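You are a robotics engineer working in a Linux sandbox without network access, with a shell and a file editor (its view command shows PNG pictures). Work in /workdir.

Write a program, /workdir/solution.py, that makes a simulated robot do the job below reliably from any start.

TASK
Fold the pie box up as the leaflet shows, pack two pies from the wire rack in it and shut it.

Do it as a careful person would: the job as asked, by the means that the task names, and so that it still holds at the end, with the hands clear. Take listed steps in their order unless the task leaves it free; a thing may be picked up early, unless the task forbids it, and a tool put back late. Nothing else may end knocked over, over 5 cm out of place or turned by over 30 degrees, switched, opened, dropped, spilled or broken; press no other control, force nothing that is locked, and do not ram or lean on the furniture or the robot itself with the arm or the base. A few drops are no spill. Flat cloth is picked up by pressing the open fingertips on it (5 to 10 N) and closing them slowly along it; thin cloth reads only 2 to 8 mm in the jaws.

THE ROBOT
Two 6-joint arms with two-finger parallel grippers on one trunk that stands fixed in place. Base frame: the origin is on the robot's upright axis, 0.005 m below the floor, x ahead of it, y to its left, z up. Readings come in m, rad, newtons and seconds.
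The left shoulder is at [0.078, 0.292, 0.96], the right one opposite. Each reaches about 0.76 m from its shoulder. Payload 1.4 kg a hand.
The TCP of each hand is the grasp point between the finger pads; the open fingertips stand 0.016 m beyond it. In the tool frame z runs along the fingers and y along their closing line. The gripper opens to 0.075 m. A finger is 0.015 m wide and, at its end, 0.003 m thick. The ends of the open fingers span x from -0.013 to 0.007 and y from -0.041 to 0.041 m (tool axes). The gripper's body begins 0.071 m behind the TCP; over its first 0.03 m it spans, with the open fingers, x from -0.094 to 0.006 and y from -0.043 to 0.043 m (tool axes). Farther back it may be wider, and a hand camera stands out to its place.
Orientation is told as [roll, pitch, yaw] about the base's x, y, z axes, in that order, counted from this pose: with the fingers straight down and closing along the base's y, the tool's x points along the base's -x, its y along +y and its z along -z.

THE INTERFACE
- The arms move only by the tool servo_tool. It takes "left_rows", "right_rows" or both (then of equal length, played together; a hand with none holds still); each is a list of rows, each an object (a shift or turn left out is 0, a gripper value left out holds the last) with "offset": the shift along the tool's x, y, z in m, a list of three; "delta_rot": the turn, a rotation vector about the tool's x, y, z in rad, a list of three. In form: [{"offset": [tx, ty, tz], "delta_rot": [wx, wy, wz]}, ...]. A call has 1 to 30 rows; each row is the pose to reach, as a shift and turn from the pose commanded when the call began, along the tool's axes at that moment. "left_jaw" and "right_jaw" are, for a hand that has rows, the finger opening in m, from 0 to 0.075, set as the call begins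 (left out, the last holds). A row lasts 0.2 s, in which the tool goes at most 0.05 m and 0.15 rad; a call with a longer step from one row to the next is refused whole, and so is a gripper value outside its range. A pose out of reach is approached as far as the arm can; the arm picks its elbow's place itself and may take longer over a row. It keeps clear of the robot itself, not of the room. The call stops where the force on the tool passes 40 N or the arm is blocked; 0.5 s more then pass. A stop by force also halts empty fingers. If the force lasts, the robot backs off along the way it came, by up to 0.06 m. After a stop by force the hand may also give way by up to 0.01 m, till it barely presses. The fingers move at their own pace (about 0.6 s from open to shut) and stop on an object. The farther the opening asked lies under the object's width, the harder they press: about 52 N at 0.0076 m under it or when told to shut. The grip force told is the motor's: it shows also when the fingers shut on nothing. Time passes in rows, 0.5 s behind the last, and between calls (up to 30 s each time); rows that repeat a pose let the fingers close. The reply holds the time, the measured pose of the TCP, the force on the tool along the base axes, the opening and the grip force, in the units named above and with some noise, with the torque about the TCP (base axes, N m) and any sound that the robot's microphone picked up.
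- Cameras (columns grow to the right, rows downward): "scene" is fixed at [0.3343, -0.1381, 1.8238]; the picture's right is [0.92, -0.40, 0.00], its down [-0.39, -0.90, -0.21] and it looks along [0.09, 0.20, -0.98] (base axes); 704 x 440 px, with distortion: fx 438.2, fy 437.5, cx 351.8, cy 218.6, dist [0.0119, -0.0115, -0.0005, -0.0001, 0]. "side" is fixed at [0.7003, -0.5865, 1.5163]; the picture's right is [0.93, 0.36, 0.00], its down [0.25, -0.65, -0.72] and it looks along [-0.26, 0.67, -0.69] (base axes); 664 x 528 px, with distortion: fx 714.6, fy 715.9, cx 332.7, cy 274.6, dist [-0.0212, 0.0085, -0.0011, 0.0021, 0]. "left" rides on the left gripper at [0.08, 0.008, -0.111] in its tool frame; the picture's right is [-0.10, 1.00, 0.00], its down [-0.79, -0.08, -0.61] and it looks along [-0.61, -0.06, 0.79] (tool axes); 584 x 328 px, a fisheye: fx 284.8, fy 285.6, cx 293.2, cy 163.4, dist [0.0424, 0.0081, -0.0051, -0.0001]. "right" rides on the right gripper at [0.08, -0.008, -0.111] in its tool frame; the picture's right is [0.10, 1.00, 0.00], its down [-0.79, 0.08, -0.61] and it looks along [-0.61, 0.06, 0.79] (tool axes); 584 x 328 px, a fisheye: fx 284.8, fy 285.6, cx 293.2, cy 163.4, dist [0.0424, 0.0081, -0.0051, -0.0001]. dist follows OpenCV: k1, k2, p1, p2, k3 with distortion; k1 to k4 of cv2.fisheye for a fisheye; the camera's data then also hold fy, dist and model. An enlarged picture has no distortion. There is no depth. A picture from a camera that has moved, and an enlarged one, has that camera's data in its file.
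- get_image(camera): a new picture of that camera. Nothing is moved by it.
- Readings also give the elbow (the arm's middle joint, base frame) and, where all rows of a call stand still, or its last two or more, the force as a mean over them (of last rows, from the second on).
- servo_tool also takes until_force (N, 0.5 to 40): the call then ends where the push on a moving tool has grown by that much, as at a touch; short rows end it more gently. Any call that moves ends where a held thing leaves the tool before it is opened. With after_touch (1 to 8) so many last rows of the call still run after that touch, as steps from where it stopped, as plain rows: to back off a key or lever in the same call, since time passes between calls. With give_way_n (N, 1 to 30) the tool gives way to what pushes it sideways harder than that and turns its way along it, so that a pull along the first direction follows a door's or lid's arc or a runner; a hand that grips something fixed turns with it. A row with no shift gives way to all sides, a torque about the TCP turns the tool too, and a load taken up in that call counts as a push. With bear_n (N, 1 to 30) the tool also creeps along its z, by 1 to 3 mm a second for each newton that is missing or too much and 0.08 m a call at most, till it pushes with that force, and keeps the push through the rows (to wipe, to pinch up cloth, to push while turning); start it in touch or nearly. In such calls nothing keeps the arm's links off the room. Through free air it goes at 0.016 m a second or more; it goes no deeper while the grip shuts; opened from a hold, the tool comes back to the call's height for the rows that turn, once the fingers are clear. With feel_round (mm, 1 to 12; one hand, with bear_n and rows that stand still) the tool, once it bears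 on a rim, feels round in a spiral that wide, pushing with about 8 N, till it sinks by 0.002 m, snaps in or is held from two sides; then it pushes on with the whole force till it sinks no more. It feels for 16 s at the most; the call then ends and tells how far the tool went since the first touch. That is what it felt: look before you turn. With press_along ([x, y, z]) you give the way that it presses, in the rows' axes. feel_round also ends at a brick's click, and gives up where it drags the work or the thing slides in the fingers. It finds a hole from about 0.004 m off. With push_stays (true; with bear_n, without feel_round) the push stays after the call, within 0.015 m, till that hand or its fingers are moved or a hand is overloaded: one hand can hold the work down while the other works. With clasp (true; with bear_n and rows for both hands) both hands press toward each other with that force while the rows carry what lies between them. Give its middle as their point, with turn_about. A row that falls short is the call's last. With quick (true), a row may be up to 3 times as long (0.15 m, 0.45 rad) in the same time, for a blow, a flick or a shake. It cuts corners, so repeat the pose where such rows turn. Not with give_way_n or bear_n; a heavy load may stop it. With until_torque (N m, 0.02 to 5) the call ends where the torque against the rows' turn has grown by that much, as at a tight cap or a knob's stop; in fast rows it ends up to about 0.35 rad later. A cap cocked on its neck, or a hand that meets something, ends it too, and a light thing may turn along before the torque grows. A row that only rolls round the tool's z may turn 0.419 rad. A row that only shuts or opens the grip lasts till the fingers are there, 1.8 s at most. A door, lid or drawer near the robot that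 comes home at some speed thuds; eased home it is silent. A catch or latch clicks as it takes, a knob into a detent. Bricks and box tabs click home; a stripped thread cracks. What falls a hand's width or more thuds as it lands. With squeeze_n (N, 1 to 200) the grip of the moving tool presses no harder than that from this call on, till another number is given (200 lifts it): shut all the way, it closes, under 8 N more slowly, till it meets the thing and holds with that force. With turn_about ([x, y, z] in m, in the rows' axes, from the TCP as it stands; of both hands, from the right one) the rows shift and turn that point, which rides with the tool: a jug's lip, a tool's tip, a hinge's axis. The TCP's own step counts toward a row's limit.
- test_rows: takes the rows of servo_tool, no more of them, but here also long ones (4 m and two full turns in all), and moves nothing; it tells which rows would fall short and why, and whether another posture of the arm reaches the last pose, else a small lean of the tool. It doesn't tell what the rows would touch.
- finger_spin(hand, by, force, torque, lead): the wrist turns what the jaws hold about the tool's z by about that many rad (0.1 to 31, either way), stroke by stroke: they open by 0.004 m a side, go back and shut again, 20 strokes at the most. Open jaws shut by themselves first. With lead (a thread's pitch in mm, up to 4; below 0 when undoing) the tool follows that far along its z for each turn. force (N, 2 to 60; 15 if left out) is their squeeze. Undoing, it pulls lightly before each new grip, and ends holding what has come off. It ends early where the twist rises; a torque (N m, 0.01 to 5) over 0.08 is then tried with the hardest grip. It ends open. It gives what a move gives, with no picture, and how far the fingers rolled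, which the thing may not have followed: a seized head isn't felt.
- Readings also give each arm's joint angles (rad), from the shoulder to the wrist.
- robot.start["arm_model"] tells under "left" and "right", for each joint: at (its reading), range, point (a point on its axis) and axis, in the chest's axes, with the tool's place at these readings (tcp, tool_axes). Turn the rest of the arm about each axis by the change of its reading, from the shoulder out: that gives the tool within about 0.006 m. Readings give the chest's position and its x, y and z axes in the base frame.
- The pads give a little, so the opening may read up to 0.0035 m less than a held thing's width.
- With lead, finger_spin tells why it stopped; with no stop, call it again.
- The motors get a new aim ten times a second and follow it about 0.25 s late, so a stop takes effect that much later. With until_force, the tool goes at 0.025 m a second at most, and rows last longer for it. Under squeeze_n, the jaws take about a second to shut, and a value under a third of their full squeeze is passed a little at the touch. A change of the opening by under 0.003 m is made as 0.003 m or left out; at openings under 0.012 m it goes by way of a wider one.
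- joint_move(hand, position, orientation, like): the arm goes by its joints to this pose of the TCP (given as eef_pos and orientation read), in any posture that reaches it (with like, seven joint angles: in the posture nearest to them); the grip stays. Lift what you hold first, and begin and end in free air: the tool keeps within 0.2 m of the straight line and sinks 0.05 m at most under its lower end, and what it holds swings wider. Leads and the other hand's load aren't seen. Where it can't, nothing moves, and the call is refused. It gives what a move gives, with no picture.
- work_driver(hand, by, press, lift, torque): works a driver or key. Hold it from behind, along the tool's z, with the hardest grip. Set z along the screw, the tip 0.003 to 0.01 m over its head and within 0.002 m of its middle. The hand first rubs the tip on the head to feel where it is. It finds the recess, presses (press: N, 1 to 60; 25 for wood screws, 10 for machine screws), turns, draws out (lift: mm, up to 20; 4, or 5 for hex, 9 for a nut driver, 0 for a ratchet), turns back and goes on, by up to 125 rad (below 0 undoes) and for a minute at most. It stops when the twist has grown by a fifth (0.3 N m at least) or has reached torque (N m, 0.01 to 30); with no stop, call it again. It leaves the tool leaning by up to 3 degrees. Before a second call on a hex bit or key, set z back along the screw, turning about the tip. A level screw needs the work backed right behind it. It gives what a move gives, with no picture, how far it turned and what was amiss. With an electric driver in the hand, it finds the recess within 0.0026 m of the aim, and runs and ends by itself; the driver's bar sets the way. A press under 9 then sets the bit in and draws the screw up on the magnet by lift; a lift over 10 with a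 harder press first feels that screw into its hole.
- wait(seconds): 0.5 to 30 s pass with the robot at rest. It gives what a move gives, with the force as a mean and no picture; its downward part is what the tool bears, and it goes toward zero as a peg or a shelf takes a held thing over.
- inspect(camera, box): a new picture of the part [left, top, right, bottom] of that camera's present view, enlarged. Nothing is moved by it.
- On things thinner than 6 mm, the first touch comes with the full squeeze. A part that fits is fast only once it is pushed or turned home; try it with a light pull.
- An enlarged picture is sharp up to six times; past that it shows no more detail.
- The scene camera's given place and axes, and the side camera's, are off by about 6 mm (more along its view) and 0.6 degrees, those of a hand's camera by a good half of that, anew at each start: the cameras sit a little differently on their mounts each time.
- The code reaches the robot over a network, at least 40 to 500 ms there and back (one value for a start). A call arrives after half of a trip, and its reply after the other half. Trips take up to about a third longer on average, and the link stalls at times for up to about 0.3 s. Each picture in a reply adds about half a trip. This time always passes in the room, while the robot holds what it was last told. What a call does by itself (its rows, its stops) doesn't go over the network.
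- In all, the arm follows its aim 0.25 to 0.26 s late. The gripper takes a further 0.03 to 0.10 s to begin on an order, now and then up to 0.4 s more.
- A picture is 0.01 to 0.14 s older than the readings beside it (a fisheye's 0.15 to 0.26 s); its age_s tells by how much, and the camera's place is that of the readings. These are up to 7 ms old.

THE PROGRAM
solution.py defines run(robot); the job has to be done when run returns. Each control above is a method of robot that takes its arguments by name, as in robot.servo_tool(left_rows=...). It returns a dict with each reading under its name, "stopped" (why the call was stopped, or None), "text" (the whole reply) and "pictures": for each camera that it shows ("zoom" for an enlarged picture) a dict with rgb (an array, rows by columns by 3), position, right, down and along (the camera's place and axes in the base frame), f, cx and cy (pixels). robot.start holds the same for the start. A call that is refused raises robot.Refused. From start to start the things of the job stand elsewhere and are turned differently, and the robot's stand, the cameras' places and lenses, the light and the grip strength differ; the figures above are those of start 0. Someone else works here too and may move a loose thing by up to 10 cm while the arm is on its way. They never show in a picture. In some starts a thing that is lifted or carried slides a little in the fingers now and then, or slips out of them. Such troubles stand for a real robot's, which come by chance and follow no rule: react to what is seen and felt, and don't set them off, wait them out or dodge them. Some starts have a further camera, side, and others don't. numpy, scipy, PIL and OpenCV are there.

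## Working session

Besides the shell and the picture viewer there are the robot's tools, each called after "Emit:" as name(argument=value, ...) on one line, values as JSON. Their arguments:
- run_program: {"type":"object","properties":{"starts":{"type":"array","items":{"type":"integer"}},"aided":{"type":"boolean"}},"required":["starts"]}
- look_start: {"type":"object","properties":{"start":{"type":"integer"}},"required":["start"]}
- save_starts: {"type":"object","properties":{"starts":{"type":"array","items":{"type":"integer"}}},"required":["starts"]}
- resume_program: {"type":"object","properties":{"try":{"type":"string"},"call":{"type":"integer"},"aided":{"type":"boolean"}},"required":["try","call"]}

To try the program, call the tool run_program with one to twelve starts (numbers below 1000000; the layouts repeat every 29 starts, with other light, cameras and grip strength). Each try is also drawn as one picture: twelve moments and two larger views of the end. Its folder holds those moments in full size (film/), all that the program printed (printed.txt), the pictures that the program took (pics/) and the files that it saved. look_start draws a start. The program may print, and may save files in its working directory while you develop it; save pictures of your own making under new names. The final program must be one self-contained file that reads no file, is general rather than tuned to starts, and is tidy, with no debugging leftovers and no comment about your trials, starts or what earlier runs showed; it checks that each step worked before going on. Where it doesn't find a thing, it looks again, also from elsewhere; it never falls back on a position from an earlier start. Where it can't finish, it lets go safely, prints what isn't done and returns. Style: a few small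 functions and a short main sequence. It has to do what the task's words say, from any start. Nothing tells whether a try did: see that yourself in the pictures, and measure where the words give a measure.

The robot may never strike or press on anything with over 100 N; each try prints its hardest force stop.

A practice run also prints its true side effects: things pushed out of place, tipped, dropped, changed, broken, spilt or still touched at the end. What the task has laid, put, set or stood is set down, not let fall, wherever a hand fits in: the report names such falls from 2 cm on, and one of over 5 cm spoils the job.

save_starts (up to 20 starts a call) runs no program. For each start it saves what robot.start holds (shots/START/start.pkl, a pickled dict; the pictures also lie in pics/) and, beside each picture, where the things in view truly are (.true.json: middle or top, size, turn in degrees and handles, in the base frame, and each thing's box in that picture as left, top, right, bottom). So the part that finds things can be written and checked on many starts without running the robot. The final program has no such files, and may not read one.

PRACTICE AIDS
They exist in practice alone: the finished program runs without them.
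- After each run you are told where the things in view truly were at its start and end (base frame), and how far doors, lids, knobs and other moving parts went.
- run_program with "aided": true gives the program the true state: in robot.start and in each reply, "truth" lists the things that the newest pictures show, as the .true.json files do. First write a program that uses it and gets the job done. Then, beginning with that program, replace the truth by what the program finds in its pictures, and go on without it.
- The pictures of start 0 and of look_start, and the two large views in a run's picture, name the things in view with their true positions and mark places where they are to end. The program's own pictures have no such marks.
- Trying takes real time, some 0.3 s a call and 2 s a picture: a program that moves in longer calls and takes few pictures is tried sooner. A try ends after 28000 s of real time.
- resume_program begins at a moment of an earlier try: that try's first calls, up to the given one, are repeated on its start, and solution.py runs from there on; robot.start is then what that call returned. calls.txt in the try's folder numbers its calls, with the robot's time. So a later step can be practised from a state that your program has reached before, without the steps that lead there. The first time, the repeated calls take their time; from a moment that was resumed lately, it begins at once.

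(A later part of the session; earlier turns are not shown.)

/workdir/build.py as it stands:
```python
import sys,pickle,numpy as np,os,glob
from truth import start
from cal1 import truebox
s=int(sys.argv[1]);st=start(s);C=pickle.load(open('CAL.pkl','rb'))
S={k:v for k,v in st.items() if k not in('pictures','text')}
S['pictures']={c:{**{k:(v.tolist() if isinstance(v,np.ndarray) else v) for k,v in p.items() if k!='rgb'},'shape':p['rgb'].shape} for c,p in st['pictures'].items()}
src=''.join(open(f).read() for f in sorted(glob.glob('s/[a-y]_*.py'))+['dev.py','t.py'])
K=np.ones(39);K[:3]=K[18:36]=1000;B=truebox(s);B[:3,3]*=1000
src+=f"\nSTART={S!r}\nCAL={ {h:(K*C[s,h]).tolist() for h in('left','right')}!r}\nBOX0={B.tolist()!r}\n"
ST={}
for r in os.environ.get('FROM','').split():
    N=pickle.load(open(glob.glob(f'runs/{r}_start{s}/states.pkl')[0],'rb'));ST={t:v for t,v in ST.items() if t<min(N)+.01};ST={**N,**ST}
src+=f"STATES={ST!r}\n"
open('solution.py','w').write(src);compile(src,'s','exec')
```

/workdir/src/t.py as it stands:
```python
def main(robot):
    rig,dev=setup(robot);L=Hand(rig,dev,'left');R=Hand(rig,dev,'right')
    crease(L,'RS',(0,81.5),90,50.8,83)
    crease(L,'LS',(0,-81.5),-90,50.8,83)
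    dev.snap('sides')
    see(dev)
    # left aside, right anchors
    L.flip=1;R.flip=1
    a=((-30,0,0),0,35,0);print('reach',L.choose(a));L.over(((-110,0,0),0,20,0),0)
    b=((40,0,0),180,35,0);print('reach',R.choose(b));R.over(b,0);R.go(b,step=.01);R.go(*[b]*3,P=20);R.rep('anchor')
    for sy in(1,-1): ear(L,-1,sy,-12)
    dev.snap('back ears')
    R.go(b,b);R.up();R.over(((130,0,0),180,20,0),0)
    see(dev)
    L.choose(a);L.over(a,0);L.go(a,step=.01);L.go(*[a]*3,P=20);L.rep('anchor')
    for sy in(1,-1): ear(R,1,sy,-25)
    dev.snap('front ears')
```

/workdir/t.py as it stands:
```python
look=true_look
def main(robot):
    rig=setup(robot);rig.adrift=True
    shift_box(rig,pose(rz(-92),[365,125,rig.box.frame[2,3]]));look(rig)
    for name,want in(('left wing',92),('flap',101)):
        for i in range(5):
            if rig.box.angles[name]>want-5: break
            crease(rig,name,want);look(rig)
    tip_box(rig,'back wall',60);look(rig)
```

```bash
cd /workdir && ls && wc -l s/*.py t.py dev.py build.py && cat s/a_geo.py s/b_arm.py
```

```text
CAL.pkl
build.py
cal1.pkl
cal1.py
cal2.py
cal3.py
cal4.py
dev.py
last.sh
lay.py
loc.py
mont.py
old
pics
rect.py
runs
s
shots
sim.py
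solution.py
src
start0
t.py
t_curl.py
truth.py
v
x.py
   92 s/a_geo.py
  155 s/b_arm.py
   32 s/c_cam.py
   81 s/d_box.py
  195 s/e_rig.py
  242 s/g_fold.py
    9 t.py
   72 dev.py
   14 build.py
  892 total
import re
from collections import namedtuple
from contextlib import suppress
from itertools import product

import cv2
import numpy as np
from numpy.linalg import inv, norm
from scipy.spatial.distance import cdist
from scipy.spatial.transform import Rotation

HANDS = ("left", "right")
DOWN = np.diag([-1.0, 1.0, -1.0])


class Trouble(Exception):
    """A step could not be done."""


# ---------------------------------------------------------------- poses

def pose(rot=np.eye(3), at=(0, 0, 0)):
    rot, at = np.asarray(rot), np.asarray(at)
    out = np.zeros(np.broadcast_shapes(rot.shape[:-2], at.shape[:-1]) + (4, 4))
    out[..., :3, :3], out[..., :3, 3], out[..., 3, 3] = rot, at, 1
    return out


def turn(vector):
    """Rotation matrices of rotation vectors."""
    vector = np.asarray(vector, float)
    angle = norm(vector, axis=-1)[..., None, None] + 1e-12
    x, y, z = np.moveaxis(vector, -1, 0)
    skew = np.stack([0 * x, -z, y, z, 0 * x, -x, -y, x, 0 * x], -1).reshape(x.shape + (3, 3)) / angle
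    return np.eye(3) + np.sin(angle) * skew + (1 - np.cos(angle)) * skew @ skew


def rx(deg):
    return turn(np.multiply.outer(np.radians(deg), [1, 0, 0]))


def ry(deg):
    return turn(np.multiply.outer(np.radians(deg), [0, 1, 0]))


def rz(deg):
    return turn(np.multiply.outer(np.radians(deg), [0, 0, 1]))


def rotvec(rot):
    return Rotation.from_matrix(rot).as_rotvec()


def place(frame, points):
    """Points given in a frame, seen from its parent."""
    points = np.asarray(points, float)
    if points.ndim == 1:
        return frame[..., :3, :3] @ points + frame[..., :3, 3]
    return points @ np.swapaxes(frame[..., :3, :3], -1, -2) + frame[..., None, :3, 3]


def nudge(twist):
    return pose(turn(twist[3:]), twist[:3])


def unit(vector):
    return vector / (norm(vector, axis=-1, keepdims=True) + 1e-12)


def heading(vector):
    return np.degrees(np.arctan2(vector[1], vector[0]))


def cos(deg):
    return np.cos(np.radians(deg))


def sin(deg):
    return np.sin(np.radians(deg))


def through(poses, step, swing):
    """Straight moves through the poses, cut into short steps."""
    out = [poses[0]]
    for a, b in zip(poses, poses[1:]):
        shift, spin = b[:3, 3] - a[:3, 3], rotvec(a[:3, :3].T @ b[:3, :3])
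        count = int(max(norm(shift) / step, norm(spin) / swing) + 0.999) or 1
        part = np.arange(1, count + 1)[:, None] / count
        out.extend(pose(a[:3, :3] @ turn(part * spin), a[:3, 3] + part * shift))
    return np.array(out)


# ---------------------------------------------------------------- arms

JOINTS = [0, 1, 3, 4, 5, 6]
SQUARE = np.radians([0, 0, 90, 90, 90, 0])
LAG_UP = np.array([4.0, 11.0, 6.0, 7.0, 9.5, 6.5]) * 1e-3      # how far friction holds a joint back, rad
LAG_DOWN = -np.array([4.0, 18.0, 7.0, 8.5, 9.5, 6.0]) * 1e-3
STIFFNESS = np.array([80.0, 80, 80, 10, 10, 10])              # of the joints, N m per rad
PLAY = np.array([3.0, 1.0, 0.0, 0.0, 1.2, 1.0]) * 1e-3         # gear play behind the encoders, rad
LINK_MASS = np.array([1.47, 0.98, 0.47, 0.4, 0.6])
# Unknowns of an arm: its mount (6), joint zeros (6), sag per N m (6), link shifts (15), camera mount (6).
ERROR_MEAN = np.r_[np.zeros(12), 0, 0.8, 0.3, 7, 3, 0, np.zeros(21)] * 1e-3
ERROR_SPREAD = np.r_[[6000] * 3, [10] * 3, 1, 1, 1, 45, 35, 35, 0.01, 0.3, 0.3, 4, 4, 0.01,
                     [900] * 15, [3500] * 3, [4.5] * 3] * 1e-3
# Balls that fill a hand: centre in the tool's frame, radius, and how the ball moves with the opening.
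HAND_BALLS = np.array(
    [(x, side * r * 0.6, z, r, side / 2) for side in (-1, 1)
     for z, r, row in [(-15, 7, (0, -24)), (-35, 10, (-3, -22, -41)), (-55, 13, (-5, -32, -60)),
                       (-76, 15, (-8, -40, -72))] for x in row]
    + [(x, y, -88, 20, 0) for x in (-10, -44, -78) for y in (-26, 26)]
    + [(-44, 0, -120, 42, 0), (-44, 0, -166, 42, 0), (86, 0, -119, 30, 0), (35, 0, -122, 18, 0)])


class Arm:
    """Kinematics of one arm: as its motors tell it, and as the cameras show it to be."""

    def __init__(self, hand, start):
        model, chest = start["arm_model"][hand], np.array(start["chest position"])
        self.hand = hand
        self.zero = np.array(model["at"])[JOINTS]
        self.limits = np.array(model["range"])[JOINTS].T
        self.points = (np.array(model["point"])[JOINTS] + chest) * 1000
        self.axes = unit(np.array(model["axis"])[JOINTS])
        self.tool = pose(turn(rotvec(np.array(model["tool_axes"]).T)), (model["tcp"] + chest) * 1000)
        self.lens = inv(self.tool) @ camera_pose(start["pictures"][hand])
        self.error = ERROR_MEAN.copy()
        self.joints = self.zero.copy()      # as read
        self.goal = self.zero.copy()        # as wanted
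        self.order = self.zero.copy()       # as told to the motors
        self.load = np.zeros(6)             # part of the order that makes the tool push
        self.slack = np.zeros(6)            # side of the gear play, -1 to 1
        self.jaw = start[hand + "_grip_width"] * 1000
        tool, pts, axes = self.chain(SQUARE)
        wrist = np.r_[pts[5, :2], pts[4, 2]]
        self.wrist = place(inv(tool), wrist)
        self.foot = np.r_[pts[0, :2], pts[1, 2]]
        self.lengths = norm(np.diff([self.foot, *pts[1:4], wrist], axis=0), axis=1)
        self.crook = np.arcsin(unit(pts[3] - pts[2])[2])
        self.signs = np.sign([axes[0, 2], axes[4, 0], axes[5, 2]])
        aside = pose(rz(35 if hand == "left" else -20), self.foot)
        self.rest = self.inverse(aside @ pose(DOWN, [260, 0, 10]))

    def chain(self, joints, error=None):
        """Tool pose, joint points and joint axes."""
        frame = pose()
        if error is not None:
            frame = pose(at=self.foot) @ nudge(error[:6]) @ pose(at=-self.foot)
        spins = turn(self.axes * (joints - self.zero)[..., None])
        points, axes = [], []
        for i in range(6):
            if error is not None and i:
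                frame = frame @ pose(at=error[15 + 3 * i:18 + 3 * i])
            spin = spins[..., i, :, :]
            frame = frame @ pose(spin, self.points[i] - spin @ self.points[i])
            points.append(place(frame, self.points[i]))
            axes.append(frame[..., :3, :3] @ self.axes[i])
        return frame @ self.tool, np.stack(points, -2), np.stack(axes, -2)

    def weight(self, joints):
        """Torque of the arm's own weight about each joint."""
        tool, points, axes = self.chain(joints)
        ends = np.concatenate([points, tool[..., None, :3, 3]], -2)
        middles = (ends[..., 1:-1, :] + ends[..., 2:, :]) / 2
        carried = np.triu(np.ones((6, 5)), -1) * LINK_MASS
        moments = carried @ middles - carried.sum(1)[:, None] * points
        return (np.cross(moments, [0, 0, -9.81e-3]) * axes).sum(-1)

    def strain(self, joints, force, point):
        """How far the motors must be led for this point of the tool to push with this force."""
        tool, points, axes = self.chain(joints)
        levers = place(tool, point)[..., None, :] - points
        return (axes * np.cross(levers, force)).sum(-1) / 1000 / STIFFNESS

    def push(self, load, point):
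        """The force with which this point of the tool pushes under such a lead."""
        return np.linalg.lstsq(self.strain(self.joints, np.eye(3)[:, None], point).T, load, rcond=None)[0]

    def true(self, joints, slack=0.0, error=None):
        error = self.error if error is None else error
        return self.chain(joints + error[6:12] + error[12:18] * self.weight(joints) - PLAY * slack, error)[0]

    def now(self):
        return self.true(self.joints, self.slack)

    def inverse(self, tool):
        """Joint angles that the motors would tell for these tool poses."""
        side, upper, fore, drop = self.lengths
        wrist = place(tool, self.wrist) - self.foot
        yaw = np.arctan2(wrist[..., 1], wrist[..., 0])
        rot = rz(-np.degrees(yaw)) @ tool[..., :3, :3] @ DOWN
        pitch = np.arctan2(rot[..., 0, 2], rot[..., 2, 2])
        roll = -np.arcsin(np.clip(rot[..., 1, 2], -1, 1))
        spin = np.arctan2(rot[..., 1, 0], rot[..., 1, 1])
        out = norm(wrist[..., :2], axis=-1) - side + drop * np.sin(pitch)
        up = wrist[..., 2] + drop * np.cos(pitch)
        stretch = (out ** 2 + up ** 2 - upper ** 2 - fore ** 2) / (2 * upper * fore)
        bend = np.arccos(np.clip(stretch, -1, 1)) - np.maximum(stretch - 1, 0)
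        lean = np.arctan2(out, up) - np.arctan2(fore * np.sin(bend), upper + fore * np.cos(bend))
        elbow = bend + self.crook
        return np.stack([self.signs[0] * yaw, lean, elbow, pitch + np.pi - lean - elbow,
                         np.pi / 2 + self.signs[1] * roll, self.signs[2] * spin], -1)

    def solve(self, tool):
        """Joint readings at which the tool truly has these poses."""
        ideal = self.inverse(tool)
        joints = ideal - self.error[6:12]
        for _ in range(3):
            joints[..., 2] = np.maximum(joints[..., 2], self.crook + 0.15)
            zeroed = self.chain(joints + self.error[6:12])[0]
            joints = self.inverse(tool @ inv(self.true(joints)) @ zeroed) - self.error[6:12]
        return joints

    def leeway(self, joints):
        """Least distance of the joints from their ends and from a straight elbow, rad."""
        ends = np.minimum(joints - self.limits[0], self.limits[1] - joints).min(-1)
        return np.minimum(ends, (joints[..., 2] - self.crook - 0.2) / 2)

    def balls(self, joints, width):
        """Centres and radii of balls that fill the hand and the arm."""
        tool, points, _ = self.chain(joints + self.error[6:12], self.error)
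        spread = np.multiply.outer(width, np.outer(HAND_BALLS[:, 4], [0, 1, 0]))
        limbs = [points[..., i, :] * (1 - part) + points[..., i + 1, :] * part
                 for i, part in [(1, 0.5), (2, 0), (2, 0.3), (2, 0.55), (2, 0.8), (3, 0), (4, 0)]]
        centres = np.concatenate([place(tool, HAND_BALLS[:, :3] + spread), np.stack(limbs, -2)], -2)
        return centres, np.r_[HAND_BALLS[:, 3], [42] * 6, 58]

    def orders(self, track, load, count):
        """What to tell the motors in so many rows: each joint is led by as much as friction and load hold it back."""
        part = np.linspace(0, 1, count + 1)[1:]
        track = np.stack([np.interp(part * len(track), range(len(track) + 1), one)
                          for one in np.vstack([self.goal, track]).T], -1)
        lead = np.clip(self.order - self.load - self.goal, LAG_DOWN, LAG_UP)
        last, leads = self.goal if self.load.any() else self.joints, []
        for joints in track:
            moved = np.abs(joints - last) > 0.0015
            lead = np.where(moved, np.where(joints > last, LAG_UP, LAG_DOWN), lead)
            last = np.where(moved, joints, last)
            leads.append(lead)
        return track + leads + self.load + part[:, None] * (load - self.load)

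    def fits_rows(self, orders):
        tools = self.chain(np.vstack([self.order, orders]))[0]
        steps = inv(tools[:-1]) @ tools[1:]
        return norm(steps[:, :3, 3], axis=1).max() < 48 and norm(rotvec(steps[:, :3, :3]), axis=1).max() < 0.147
```

```bash
cd /workdir && cat s/c_cam.py s/d_box.py s/e_rig.py
```

```text
# ---------------------------------------------------------------- cameras

def camera_pose(picture):
    axes = np.array([picture["right"], picture["down"], picture["along"]]).T
    return pose(turn(rotvec(axes)), np.array(picture["position"]) * 1000)


def pixels(picture, points):
    """Where points given in the camera's frame show in its picture."""
    x, y, z = np.moveaxis(points, -1, 0)
    k = picture.get("dist")
    if picture.get("model") == "fisheye":
        radius = np.hypot(x, y) + 1e-9
        angle = np.arctan2(radius, z)
        scale = angle * np.polyval([*k[::-1], 1], np.minimum(angle, 1.4) ** 2) / radius
        x, y = x * scale, y * scale
    else:
        x, y = x / np.maximum(z, 1), y / np.maximum(z, 1)
        if k is not None:
            r = np.minimum(x * x + y * y, 1.5)
            scale = np.polyval([k[4], k[1], k[0], 1], r)
            x, y = (x * scale + 2 * k[2] * x * y + k[3] * (r + 2 * x * x),
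                    y * scale + 2 * k[3] * x * y + k[2] * (r + 2 * y * y))
    return np.stack([picture["cx"] + picture["f"] * x, picture["cy"] + picture.get("fy", picture["f"]) * y], -1)


def sample(image, spots):
    spots = np.clip(spots, -9999, 9999).astype(np.float32)
    return cv2.remap(image, spots[..., 0], spots[..., 1], cv2.INTER_LINEAR,
                     borderMode=cv2.BORDER_CONSTANT, borderValue=(np.nan,) * 3)


# ---------------------------------------------------------------- the box

# The blank in its own frame: x toward the front wall, z up from the middle of the card's thickness.
Panel = namedtuple("Panel", "parent hinge outward outline")
CARD = 1.6      # half of the card's thickness


def blank():
    def band(start, end, width, end_width=None):
        return [(start, -width), (end, -(end_width or width)), (end, end_width or width), (start, width)]
    side = [(-66, 81.5), (66, 81.5), (66, 132.3), (-66, 132.3)]
    ear = [(65.7, 84.5), (124.5, 84.5), (124.5, 120.5), (104.7, 130.3), (65.7, 130.3)]
    wing = [(-240.8, 77), (-225.3, 119.8), (-173.8, 119.8), (-145, 102), (-135.9, 94.5), (-129, 85), (-127.2, 77)]
    panels = {"base": Panel(None, (0, 0), 0, band(-69, 69, 81.5)),
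              "front wall": Panel("base", (69, 0), 0, band(69, 120, 82.7)),
              "wall top": Panel("front wall", (120, 0), 0, band(120, 126.5, 79)),
              "inner wall": Panel("wall top", (126.5, 0), 0, band(126.5, 173.8, 79, 76)),
              "back wall": Panel("base", (-69, 0), 180, band(-69, -120.2, 81.5)),
              "lid": Panel("back wall", (-120.2, 0), 180, band(-120.2, -248, 77)),
              "flap": Panel("lid", (-248, 0), 180, band(-248, -291, 72.3, 60.4))}
    for name, y in (("left", -1), ("right", 1)):
        panels[name + " side"] = Panel("base", (0, 81.5 * y), 90 * y, np.multiply(side, [1, y]))
        panels[name + " wing"] = Panel("lid", (-199, 77 * y), 90 * y, np.multiply(wing, [1, y]))
        for end, x in (("front", 1), ("back", -1)):
            panels[f"{name} {end} ear"] = Panel(name + " side", (65.7 * x, 107 * y), 90 - 90 * x, np.multiply(ear, [x, y]))
    return panels


PANELS = blank()


def solid(frame, corners):
    """The upright block round points of a frame: the way into its own frame, and its half sizes."""
    low, high = np.min(corners, 0), np.max(corners, 0)
    return inv(frame @ pose(at=(low + high) / 2)), (high - low) / 2


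def clearance(centres, radii, solids):
    """Least gap between a set of balls and the blocks."""
    gaps = []
    for inward, half in solids:
        beyond = np.abs(place(inward, centres)) - half
        gaps.append((norm(np.maximum(beyond, 0), axis=-1) + np.minimum(beyond.max(-1), 0) - radii).min(-1))
    return np.min(gaps, 0)


class Box:
    """Where the box lies and how far each of its creases is folded."""

    def __init__(self, frame, angles={}):
        self.frame = frame
        self.angles = {**dict.fromkeys(PANELS, 0.0), **angles}

    def folded(self, angles, part=1):
        """The same box with some creases taken that part of the way to new angles."""
        return Box(self.frame, {name: now + part * (angles.get(name, now) - now) for name, now in self.angles.items()})

    def hinge(self, name):
        """A frame on the panel's crease: x along the unfolded panel, z toward the side it folds to."""
        panel = PANELS[name]
        return self.panel(panel.parent) @ pose(rz(panel.outward), [*panel.hinge, 0])

    def panel(self, name):
        """Takes the panel's points from the flat blank to where they are."""
        if name == "base":
            return self.frame
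        panel = PANELS[name]
        return self.hinge(name) @ pose(ry(-self.angles[name])) @ inv(pose(rz(panel.outward), [*panel.hinge, 0]))

    def length(self, name):
        panel = PANELS[name]
        return (np.subtract(panel.outline, panel.hinge) @ [cos(panel.outward), sin(panel.outward)]).max()

    def corners(self, name, z=CARD):
        return place(self.panel(name), [(x, y, z) for x, y in PANELS[name].outline])

    def solids(self, but=()):
        return [solid(self.panel(name), [(x, y, z) for x, y in panel.outline for z in (-CARD, CARD)])
                for name, panel in PANELS.items() if name not in but]


# ---------------------------------------------------------------- moving

Aim = namedtuple("Aim", "tool point width")     # pose of a hand, its point that touches, its opening
Plan = namedtuple("Plan", "cost hand way centres radii")
TIP = 14.5
TRUNK = solid(pose(), [(-100, -420, 0), (175, 420, 915)])


def fingers(frame, at, roll, width, pitch, flip, tip=0):
    """A hand that points down a frame's z and closes along its x, then rolls about y and leans toward its camera.

    The finger on the low side of x (tip -1), that on the high side (1) or their middle (0) ends at the given point.
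    """
    point = np.array([np.clip(pitch, -5.5, 6.5) * abs(tip), tip * flip * width / 2, TIP])
    return Aim(frame @ pose(ry(-roll) @ rz(-90 * flip) @ DOWN @ ry(-pitch), at) @ pose(at=-point), point, width)


def raised(aim, height):
    return aim._replace(tool=pose(at=[0, 0, height]) @ aim.tool)


def drawn_back(aim, way):
    return aim._replace(tool=aim.tool @ pose(at=[0, 0, -way]))


class Rig:
    """The robot with its two arms, and what it knows of the table."""

    def __init__(self, robot):
        self.robot = robot
        self.arms = {hand: Arm(hand, robot.start) for hand in HANDS}
        self.reply = robot.start
        self.box = None
        self.obstacles = []
        self.carrying = False
        self.adrift = False

    def read(self, reply):
        self.reply = reply
        for hand, arm in self.arms.items():
            joints = np.array(reply[hand + "_joint angles"])[JOINTS]
            arm.slack = np.clip(arm.slack + (joints - arm.joints) / 0.004, -1, 1)
            arm.joints, arm.jaw = joints, reply[hand + "_grip_width"] * 1000
        note(self, reply)
        return reply

    def send(self, orders, options):
        """One call to the robot, with joint angles for both arms in each row."""
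        for (hand, arm), part in zip(self.arms.items(), orders.swapaxes(0, 1)):
            if hand + "_rows" in options or (part != arm.order).any():
                options[hand + "_rows"] = [
                    {"offset": (step[:3, 3] / 1000).tolist(), "delta_rot": rotvec(step[:3, :3]).tolist()}
                    for step in inv(arm.chain(arm.order)[0]) @ arm.chain(part)[0]]
                arm.order = part[-1]
        return self.read(self.robot.servo_tool(**options))

    def play(self, tracks, loads={}, **options):
        """Run joint tracks together, in at least a row for each entry, while the loads change evenly."""
        count = max(map(len, tracks.values()))
        for count in range(count, 400):
            leads = {hand: self.arms[hand].orders(track, loads.get(hand, 0), count) for hand, track in tracks.items()}
            if all(self.arms[hand].fits_rows(leads[hand]) for hand in tracks):
                break
        for hand, track in tracks.items():
            self.arms[hand].goal, self.arms[hand].load, options[hand + "_rows"] = track[-1], loads.get(hand, np.zeros(6)), []
        orders = np.stack([leads.get(hand, [arm.order] * count) for hand, arm in self.arms.items()], 1)
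        while len(orders):
            reply = self.send(orders[:30], options)
            if not reply["stopped"] and "out of reach" not in reply["text"]:
                orders = orders[30:]
                continue
            for arm in self.arms.values():
                arm.order, self.adrift = arm.joints, True
            slip = re.search(r"row (\d+).*left the tool", reply["stopped"] or "")
            if not slip or self.carrying:
                raise Trouble(reply["stopped"] or "a move fell short")
            orders = orders[int(slip[1]) - 1:]       # card has only sprung off a finger: go on from there
            orders = np.concatenate([np.linspace([arm.joints for arm in self.arms.values()], orders[0], 6)[1:-1], orders])

    def track(self, hand, aims, step, swing):
        arm = self.arms[hand]
        track = arm.solve(through([arm.true(arm.goal)] + [aim.tool for aim in aims], step, swing)[1:])
        if arm.leeway(track).min() < 0:
            raise Trouble("out of reach")
        return track

    def move(self, hand, *aims, push=(0, 0, 0), jaw=None, squeeze=200, step=20, swing=0.12):
        """Go straight through the aims, pushing at the last with a force given in the box's axes."""
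        track = self.track(hand, aims, step, swing)
        load = self.arms[hand].strain(track[-1], self.box.frame[:3, :3] @ push, aims[-1].point)
        options = {} if jaw is None else {hand + "_jaw": min(jaw, 75) / 1000, "squeeze_n": squeeze}
        self.play({hand: track}, {hand: load}, **options)

    def force(self, hand, *aims, most=17):
        """Go through the aims against springy card: the motors are led by as much as the card bends the arm."""
        arm = self.arms[hand]
        for aim in aims:
            for _ in range(3):
                load = arm.load + arm.goal - arm.joints
                if norm(arm.push(load, aim.point)) > most:
                    raise Trouble("the card is jammed")
                jaw = {hand + "_jaw": aim.width / 1000} if abs(aim.width - arm.jaw) > 3 else {}
                self.play({hand: self.track(hand, [aim], 8, 0.07)}, {hand: load}, squeeze_n=200, **jaw)
                if norm((arm.now() - aim.tool)[:3, 3]) < 7:
                    break
            rep("force", hand, snap=True)

    def grip(self, hand, jaw, squeeze=200):
        arm = self.arms[hand]
        self.play({hand: arm.goal[None]}, {hand: arm.load}, squeeze_n=squeeze, **{hand + "_jaw": jaw / 1000})
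        return arm.jaw

    def wait(self, seconds):
        self.read(self.robot.wait(seconds=seconds))

    def press(self, hand, aim, push, beside=None):
        """Set the fingertip down gently, then bear on it."""
        self.move(hand, beside or raised(aim, 10))
        self.move(hand, aim, step=3, jaw=aim.width and aim.width + 3)
        self.move(hand, aim, aim, aim, push=push)

    def let_go(self):
        """After trouble: take the push off both hands and open them a little where they are."""
        for hand, arm in self.arms.items():
            with suppress(Trouble):
                self.play({hand: np.array([arm.joints] * 4)}, squeeze_n=200, **{hand + "_jaw": min(arm.jaw + 15, 75) / 1000})

    def regain(self):
        """A stop leaves it unsure what the motors were last told; a move by the joints settles that."""
        for hand, arm in self.arms.items():
            tool = arm.chain(arm.order)[0]
            with suppress(self.robot.Refused):
                self.read(self.robot.joint_move(
                    hand=hand, position=(tool[:3, 3] / 1000).tolist(), like=np.insert(arm.order, 2, 0).tolist(),
                    orientation=Rotation.from_matrix(tool[:3, :3] @ DOWN).as_euler("xyz").tolist()))
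        self.adrift = False

    def aloft(self, hand, joints):
        """The way straight up until the hand is over everything."""
        arm = self.arms[hand]
        tool, (centres, radii) = arm.true(joints), arm.balls(joints, 75)
        top = max(self.box.frame[2, 3] + 50, *(self.box.corners(name)[:, 2].max() for name in PANELS))
        rise = max(top + 45 - (centres[:, 2] - radii).min(), 1)
        track = arm.solve(through([tool, pose(at=[0, 0, rise]) @ tool], 20, 1))
        return track[:max(1, np.argmin(np.r_[arm.leeway(track), 0] > 0.03))]

    def travel(self, goals, **jaws):
        """Take the hands up, across and down to these joint angles."""
        ups = {hand: self.aloft(hand, self.arms[hand].goal) for hand in goals}
        downs = {hand: self.aloft(hand, goals[hand])[::-1] for hand in goals}
        self.play(ups)
        if self.adrift:
            self.regain()
        count = max(int(np.abs(ups[hand][-1] - downs[hand][0]).sum() / 0.18) + 2 for hand in goals)
        self.play({hand: np.vstack([np.linspace(ups[hand][-1], downs[hand][0], count), downs[hand]]) for hand in goals},
                  squeeze_n=200, **{hand + "_jaw": jaw / 1000 for hand, jaw in jaws.items()})

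    def approach(self, **aims):
        """Bring the hands to these aims, and a hand without one out of the way."""
        self.travel({hand: arm.solve(aims[hand].tool) if hand in aims else arm.rest for hand, arm in self.arms.items()},
                    **{hand: aim.width for hand, aim in aims.items()})

    def plans(self, hand, aims_of, *choices, touching=(), also=(), down=0, dislike=lambda *way: 0):
        """The ways to do a move that the arm can reach, also while it is led to press down; the roomiest first."""
        arm, ways = self.arms[hand], list(product(*choices))
        tools, points, widths = (np.array(part) for part in zip(*(zip(*aims_of(*way)) for way in ways)))
        joints = arm.solve(tools)
        led = joints + arm.strain(joints, [0, 0, -down], points[0, 0])
        (centres, radii), (ordered, _) = arm.balls(joints, widths), arm.balls(led, widths)
        table = solid(self.box.frame, [(-2000, -2000, -500), (2000, 2000, 0)])
        room = np.array([np.minimum(arm.leeway(joints), arm.leeway(led) + 0.02) * 150 - 5,
                         np.minimum(clearance(centres, radii, [TRUNK]), clearance(ordered, radii, [TRUNK])),
                         clearance(centres, radii, self.box.solids(touching)) * 2,
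                         clearance(centres, radii, [table, *self.obstacles, *also])]).min(-1)
        cost = np.exp(-room / 8).sum(0) + [dislike(*way) for way in ways]
        return [Plan(cost[i], hand, ways[i], np.r_[centres[i], ordered[i, :1]], radii)
                for i in np.argsort(cost) if room[:2, i].min() > 0]


def best(*groups):
    """The cheapest plan, or the cheapest pair of plans that keep clear of each other."""
    def cost(plans):
        if len(plans) == 1:
            return plans[0].cost
        one, other = plans
        gaps = cdist(one.centres.reshape(-1, 3), other.centres.reshape(-1, 3))
        gap = (gaps - np.resize(one.radii, len(gaps))[:, None] - np.resize(other.radii, gaps.shape[1])).min()
        return one.cost + other.cost + np.exp((12 - gap) / 8) + np.exp((20 - gap) / 25)
    if not all(groups):
        raise Trouble("out of reach")
    chosen = min(product(groups[0][:8], *groups[1:]), key=cost)
    rep("plan %.2f %s" % (cost(chosen), [(p.hand[0], round(float(p.cost), 2), p.way) for p in chosen]), plain=True)
    return cost(chosen), *chosen
```

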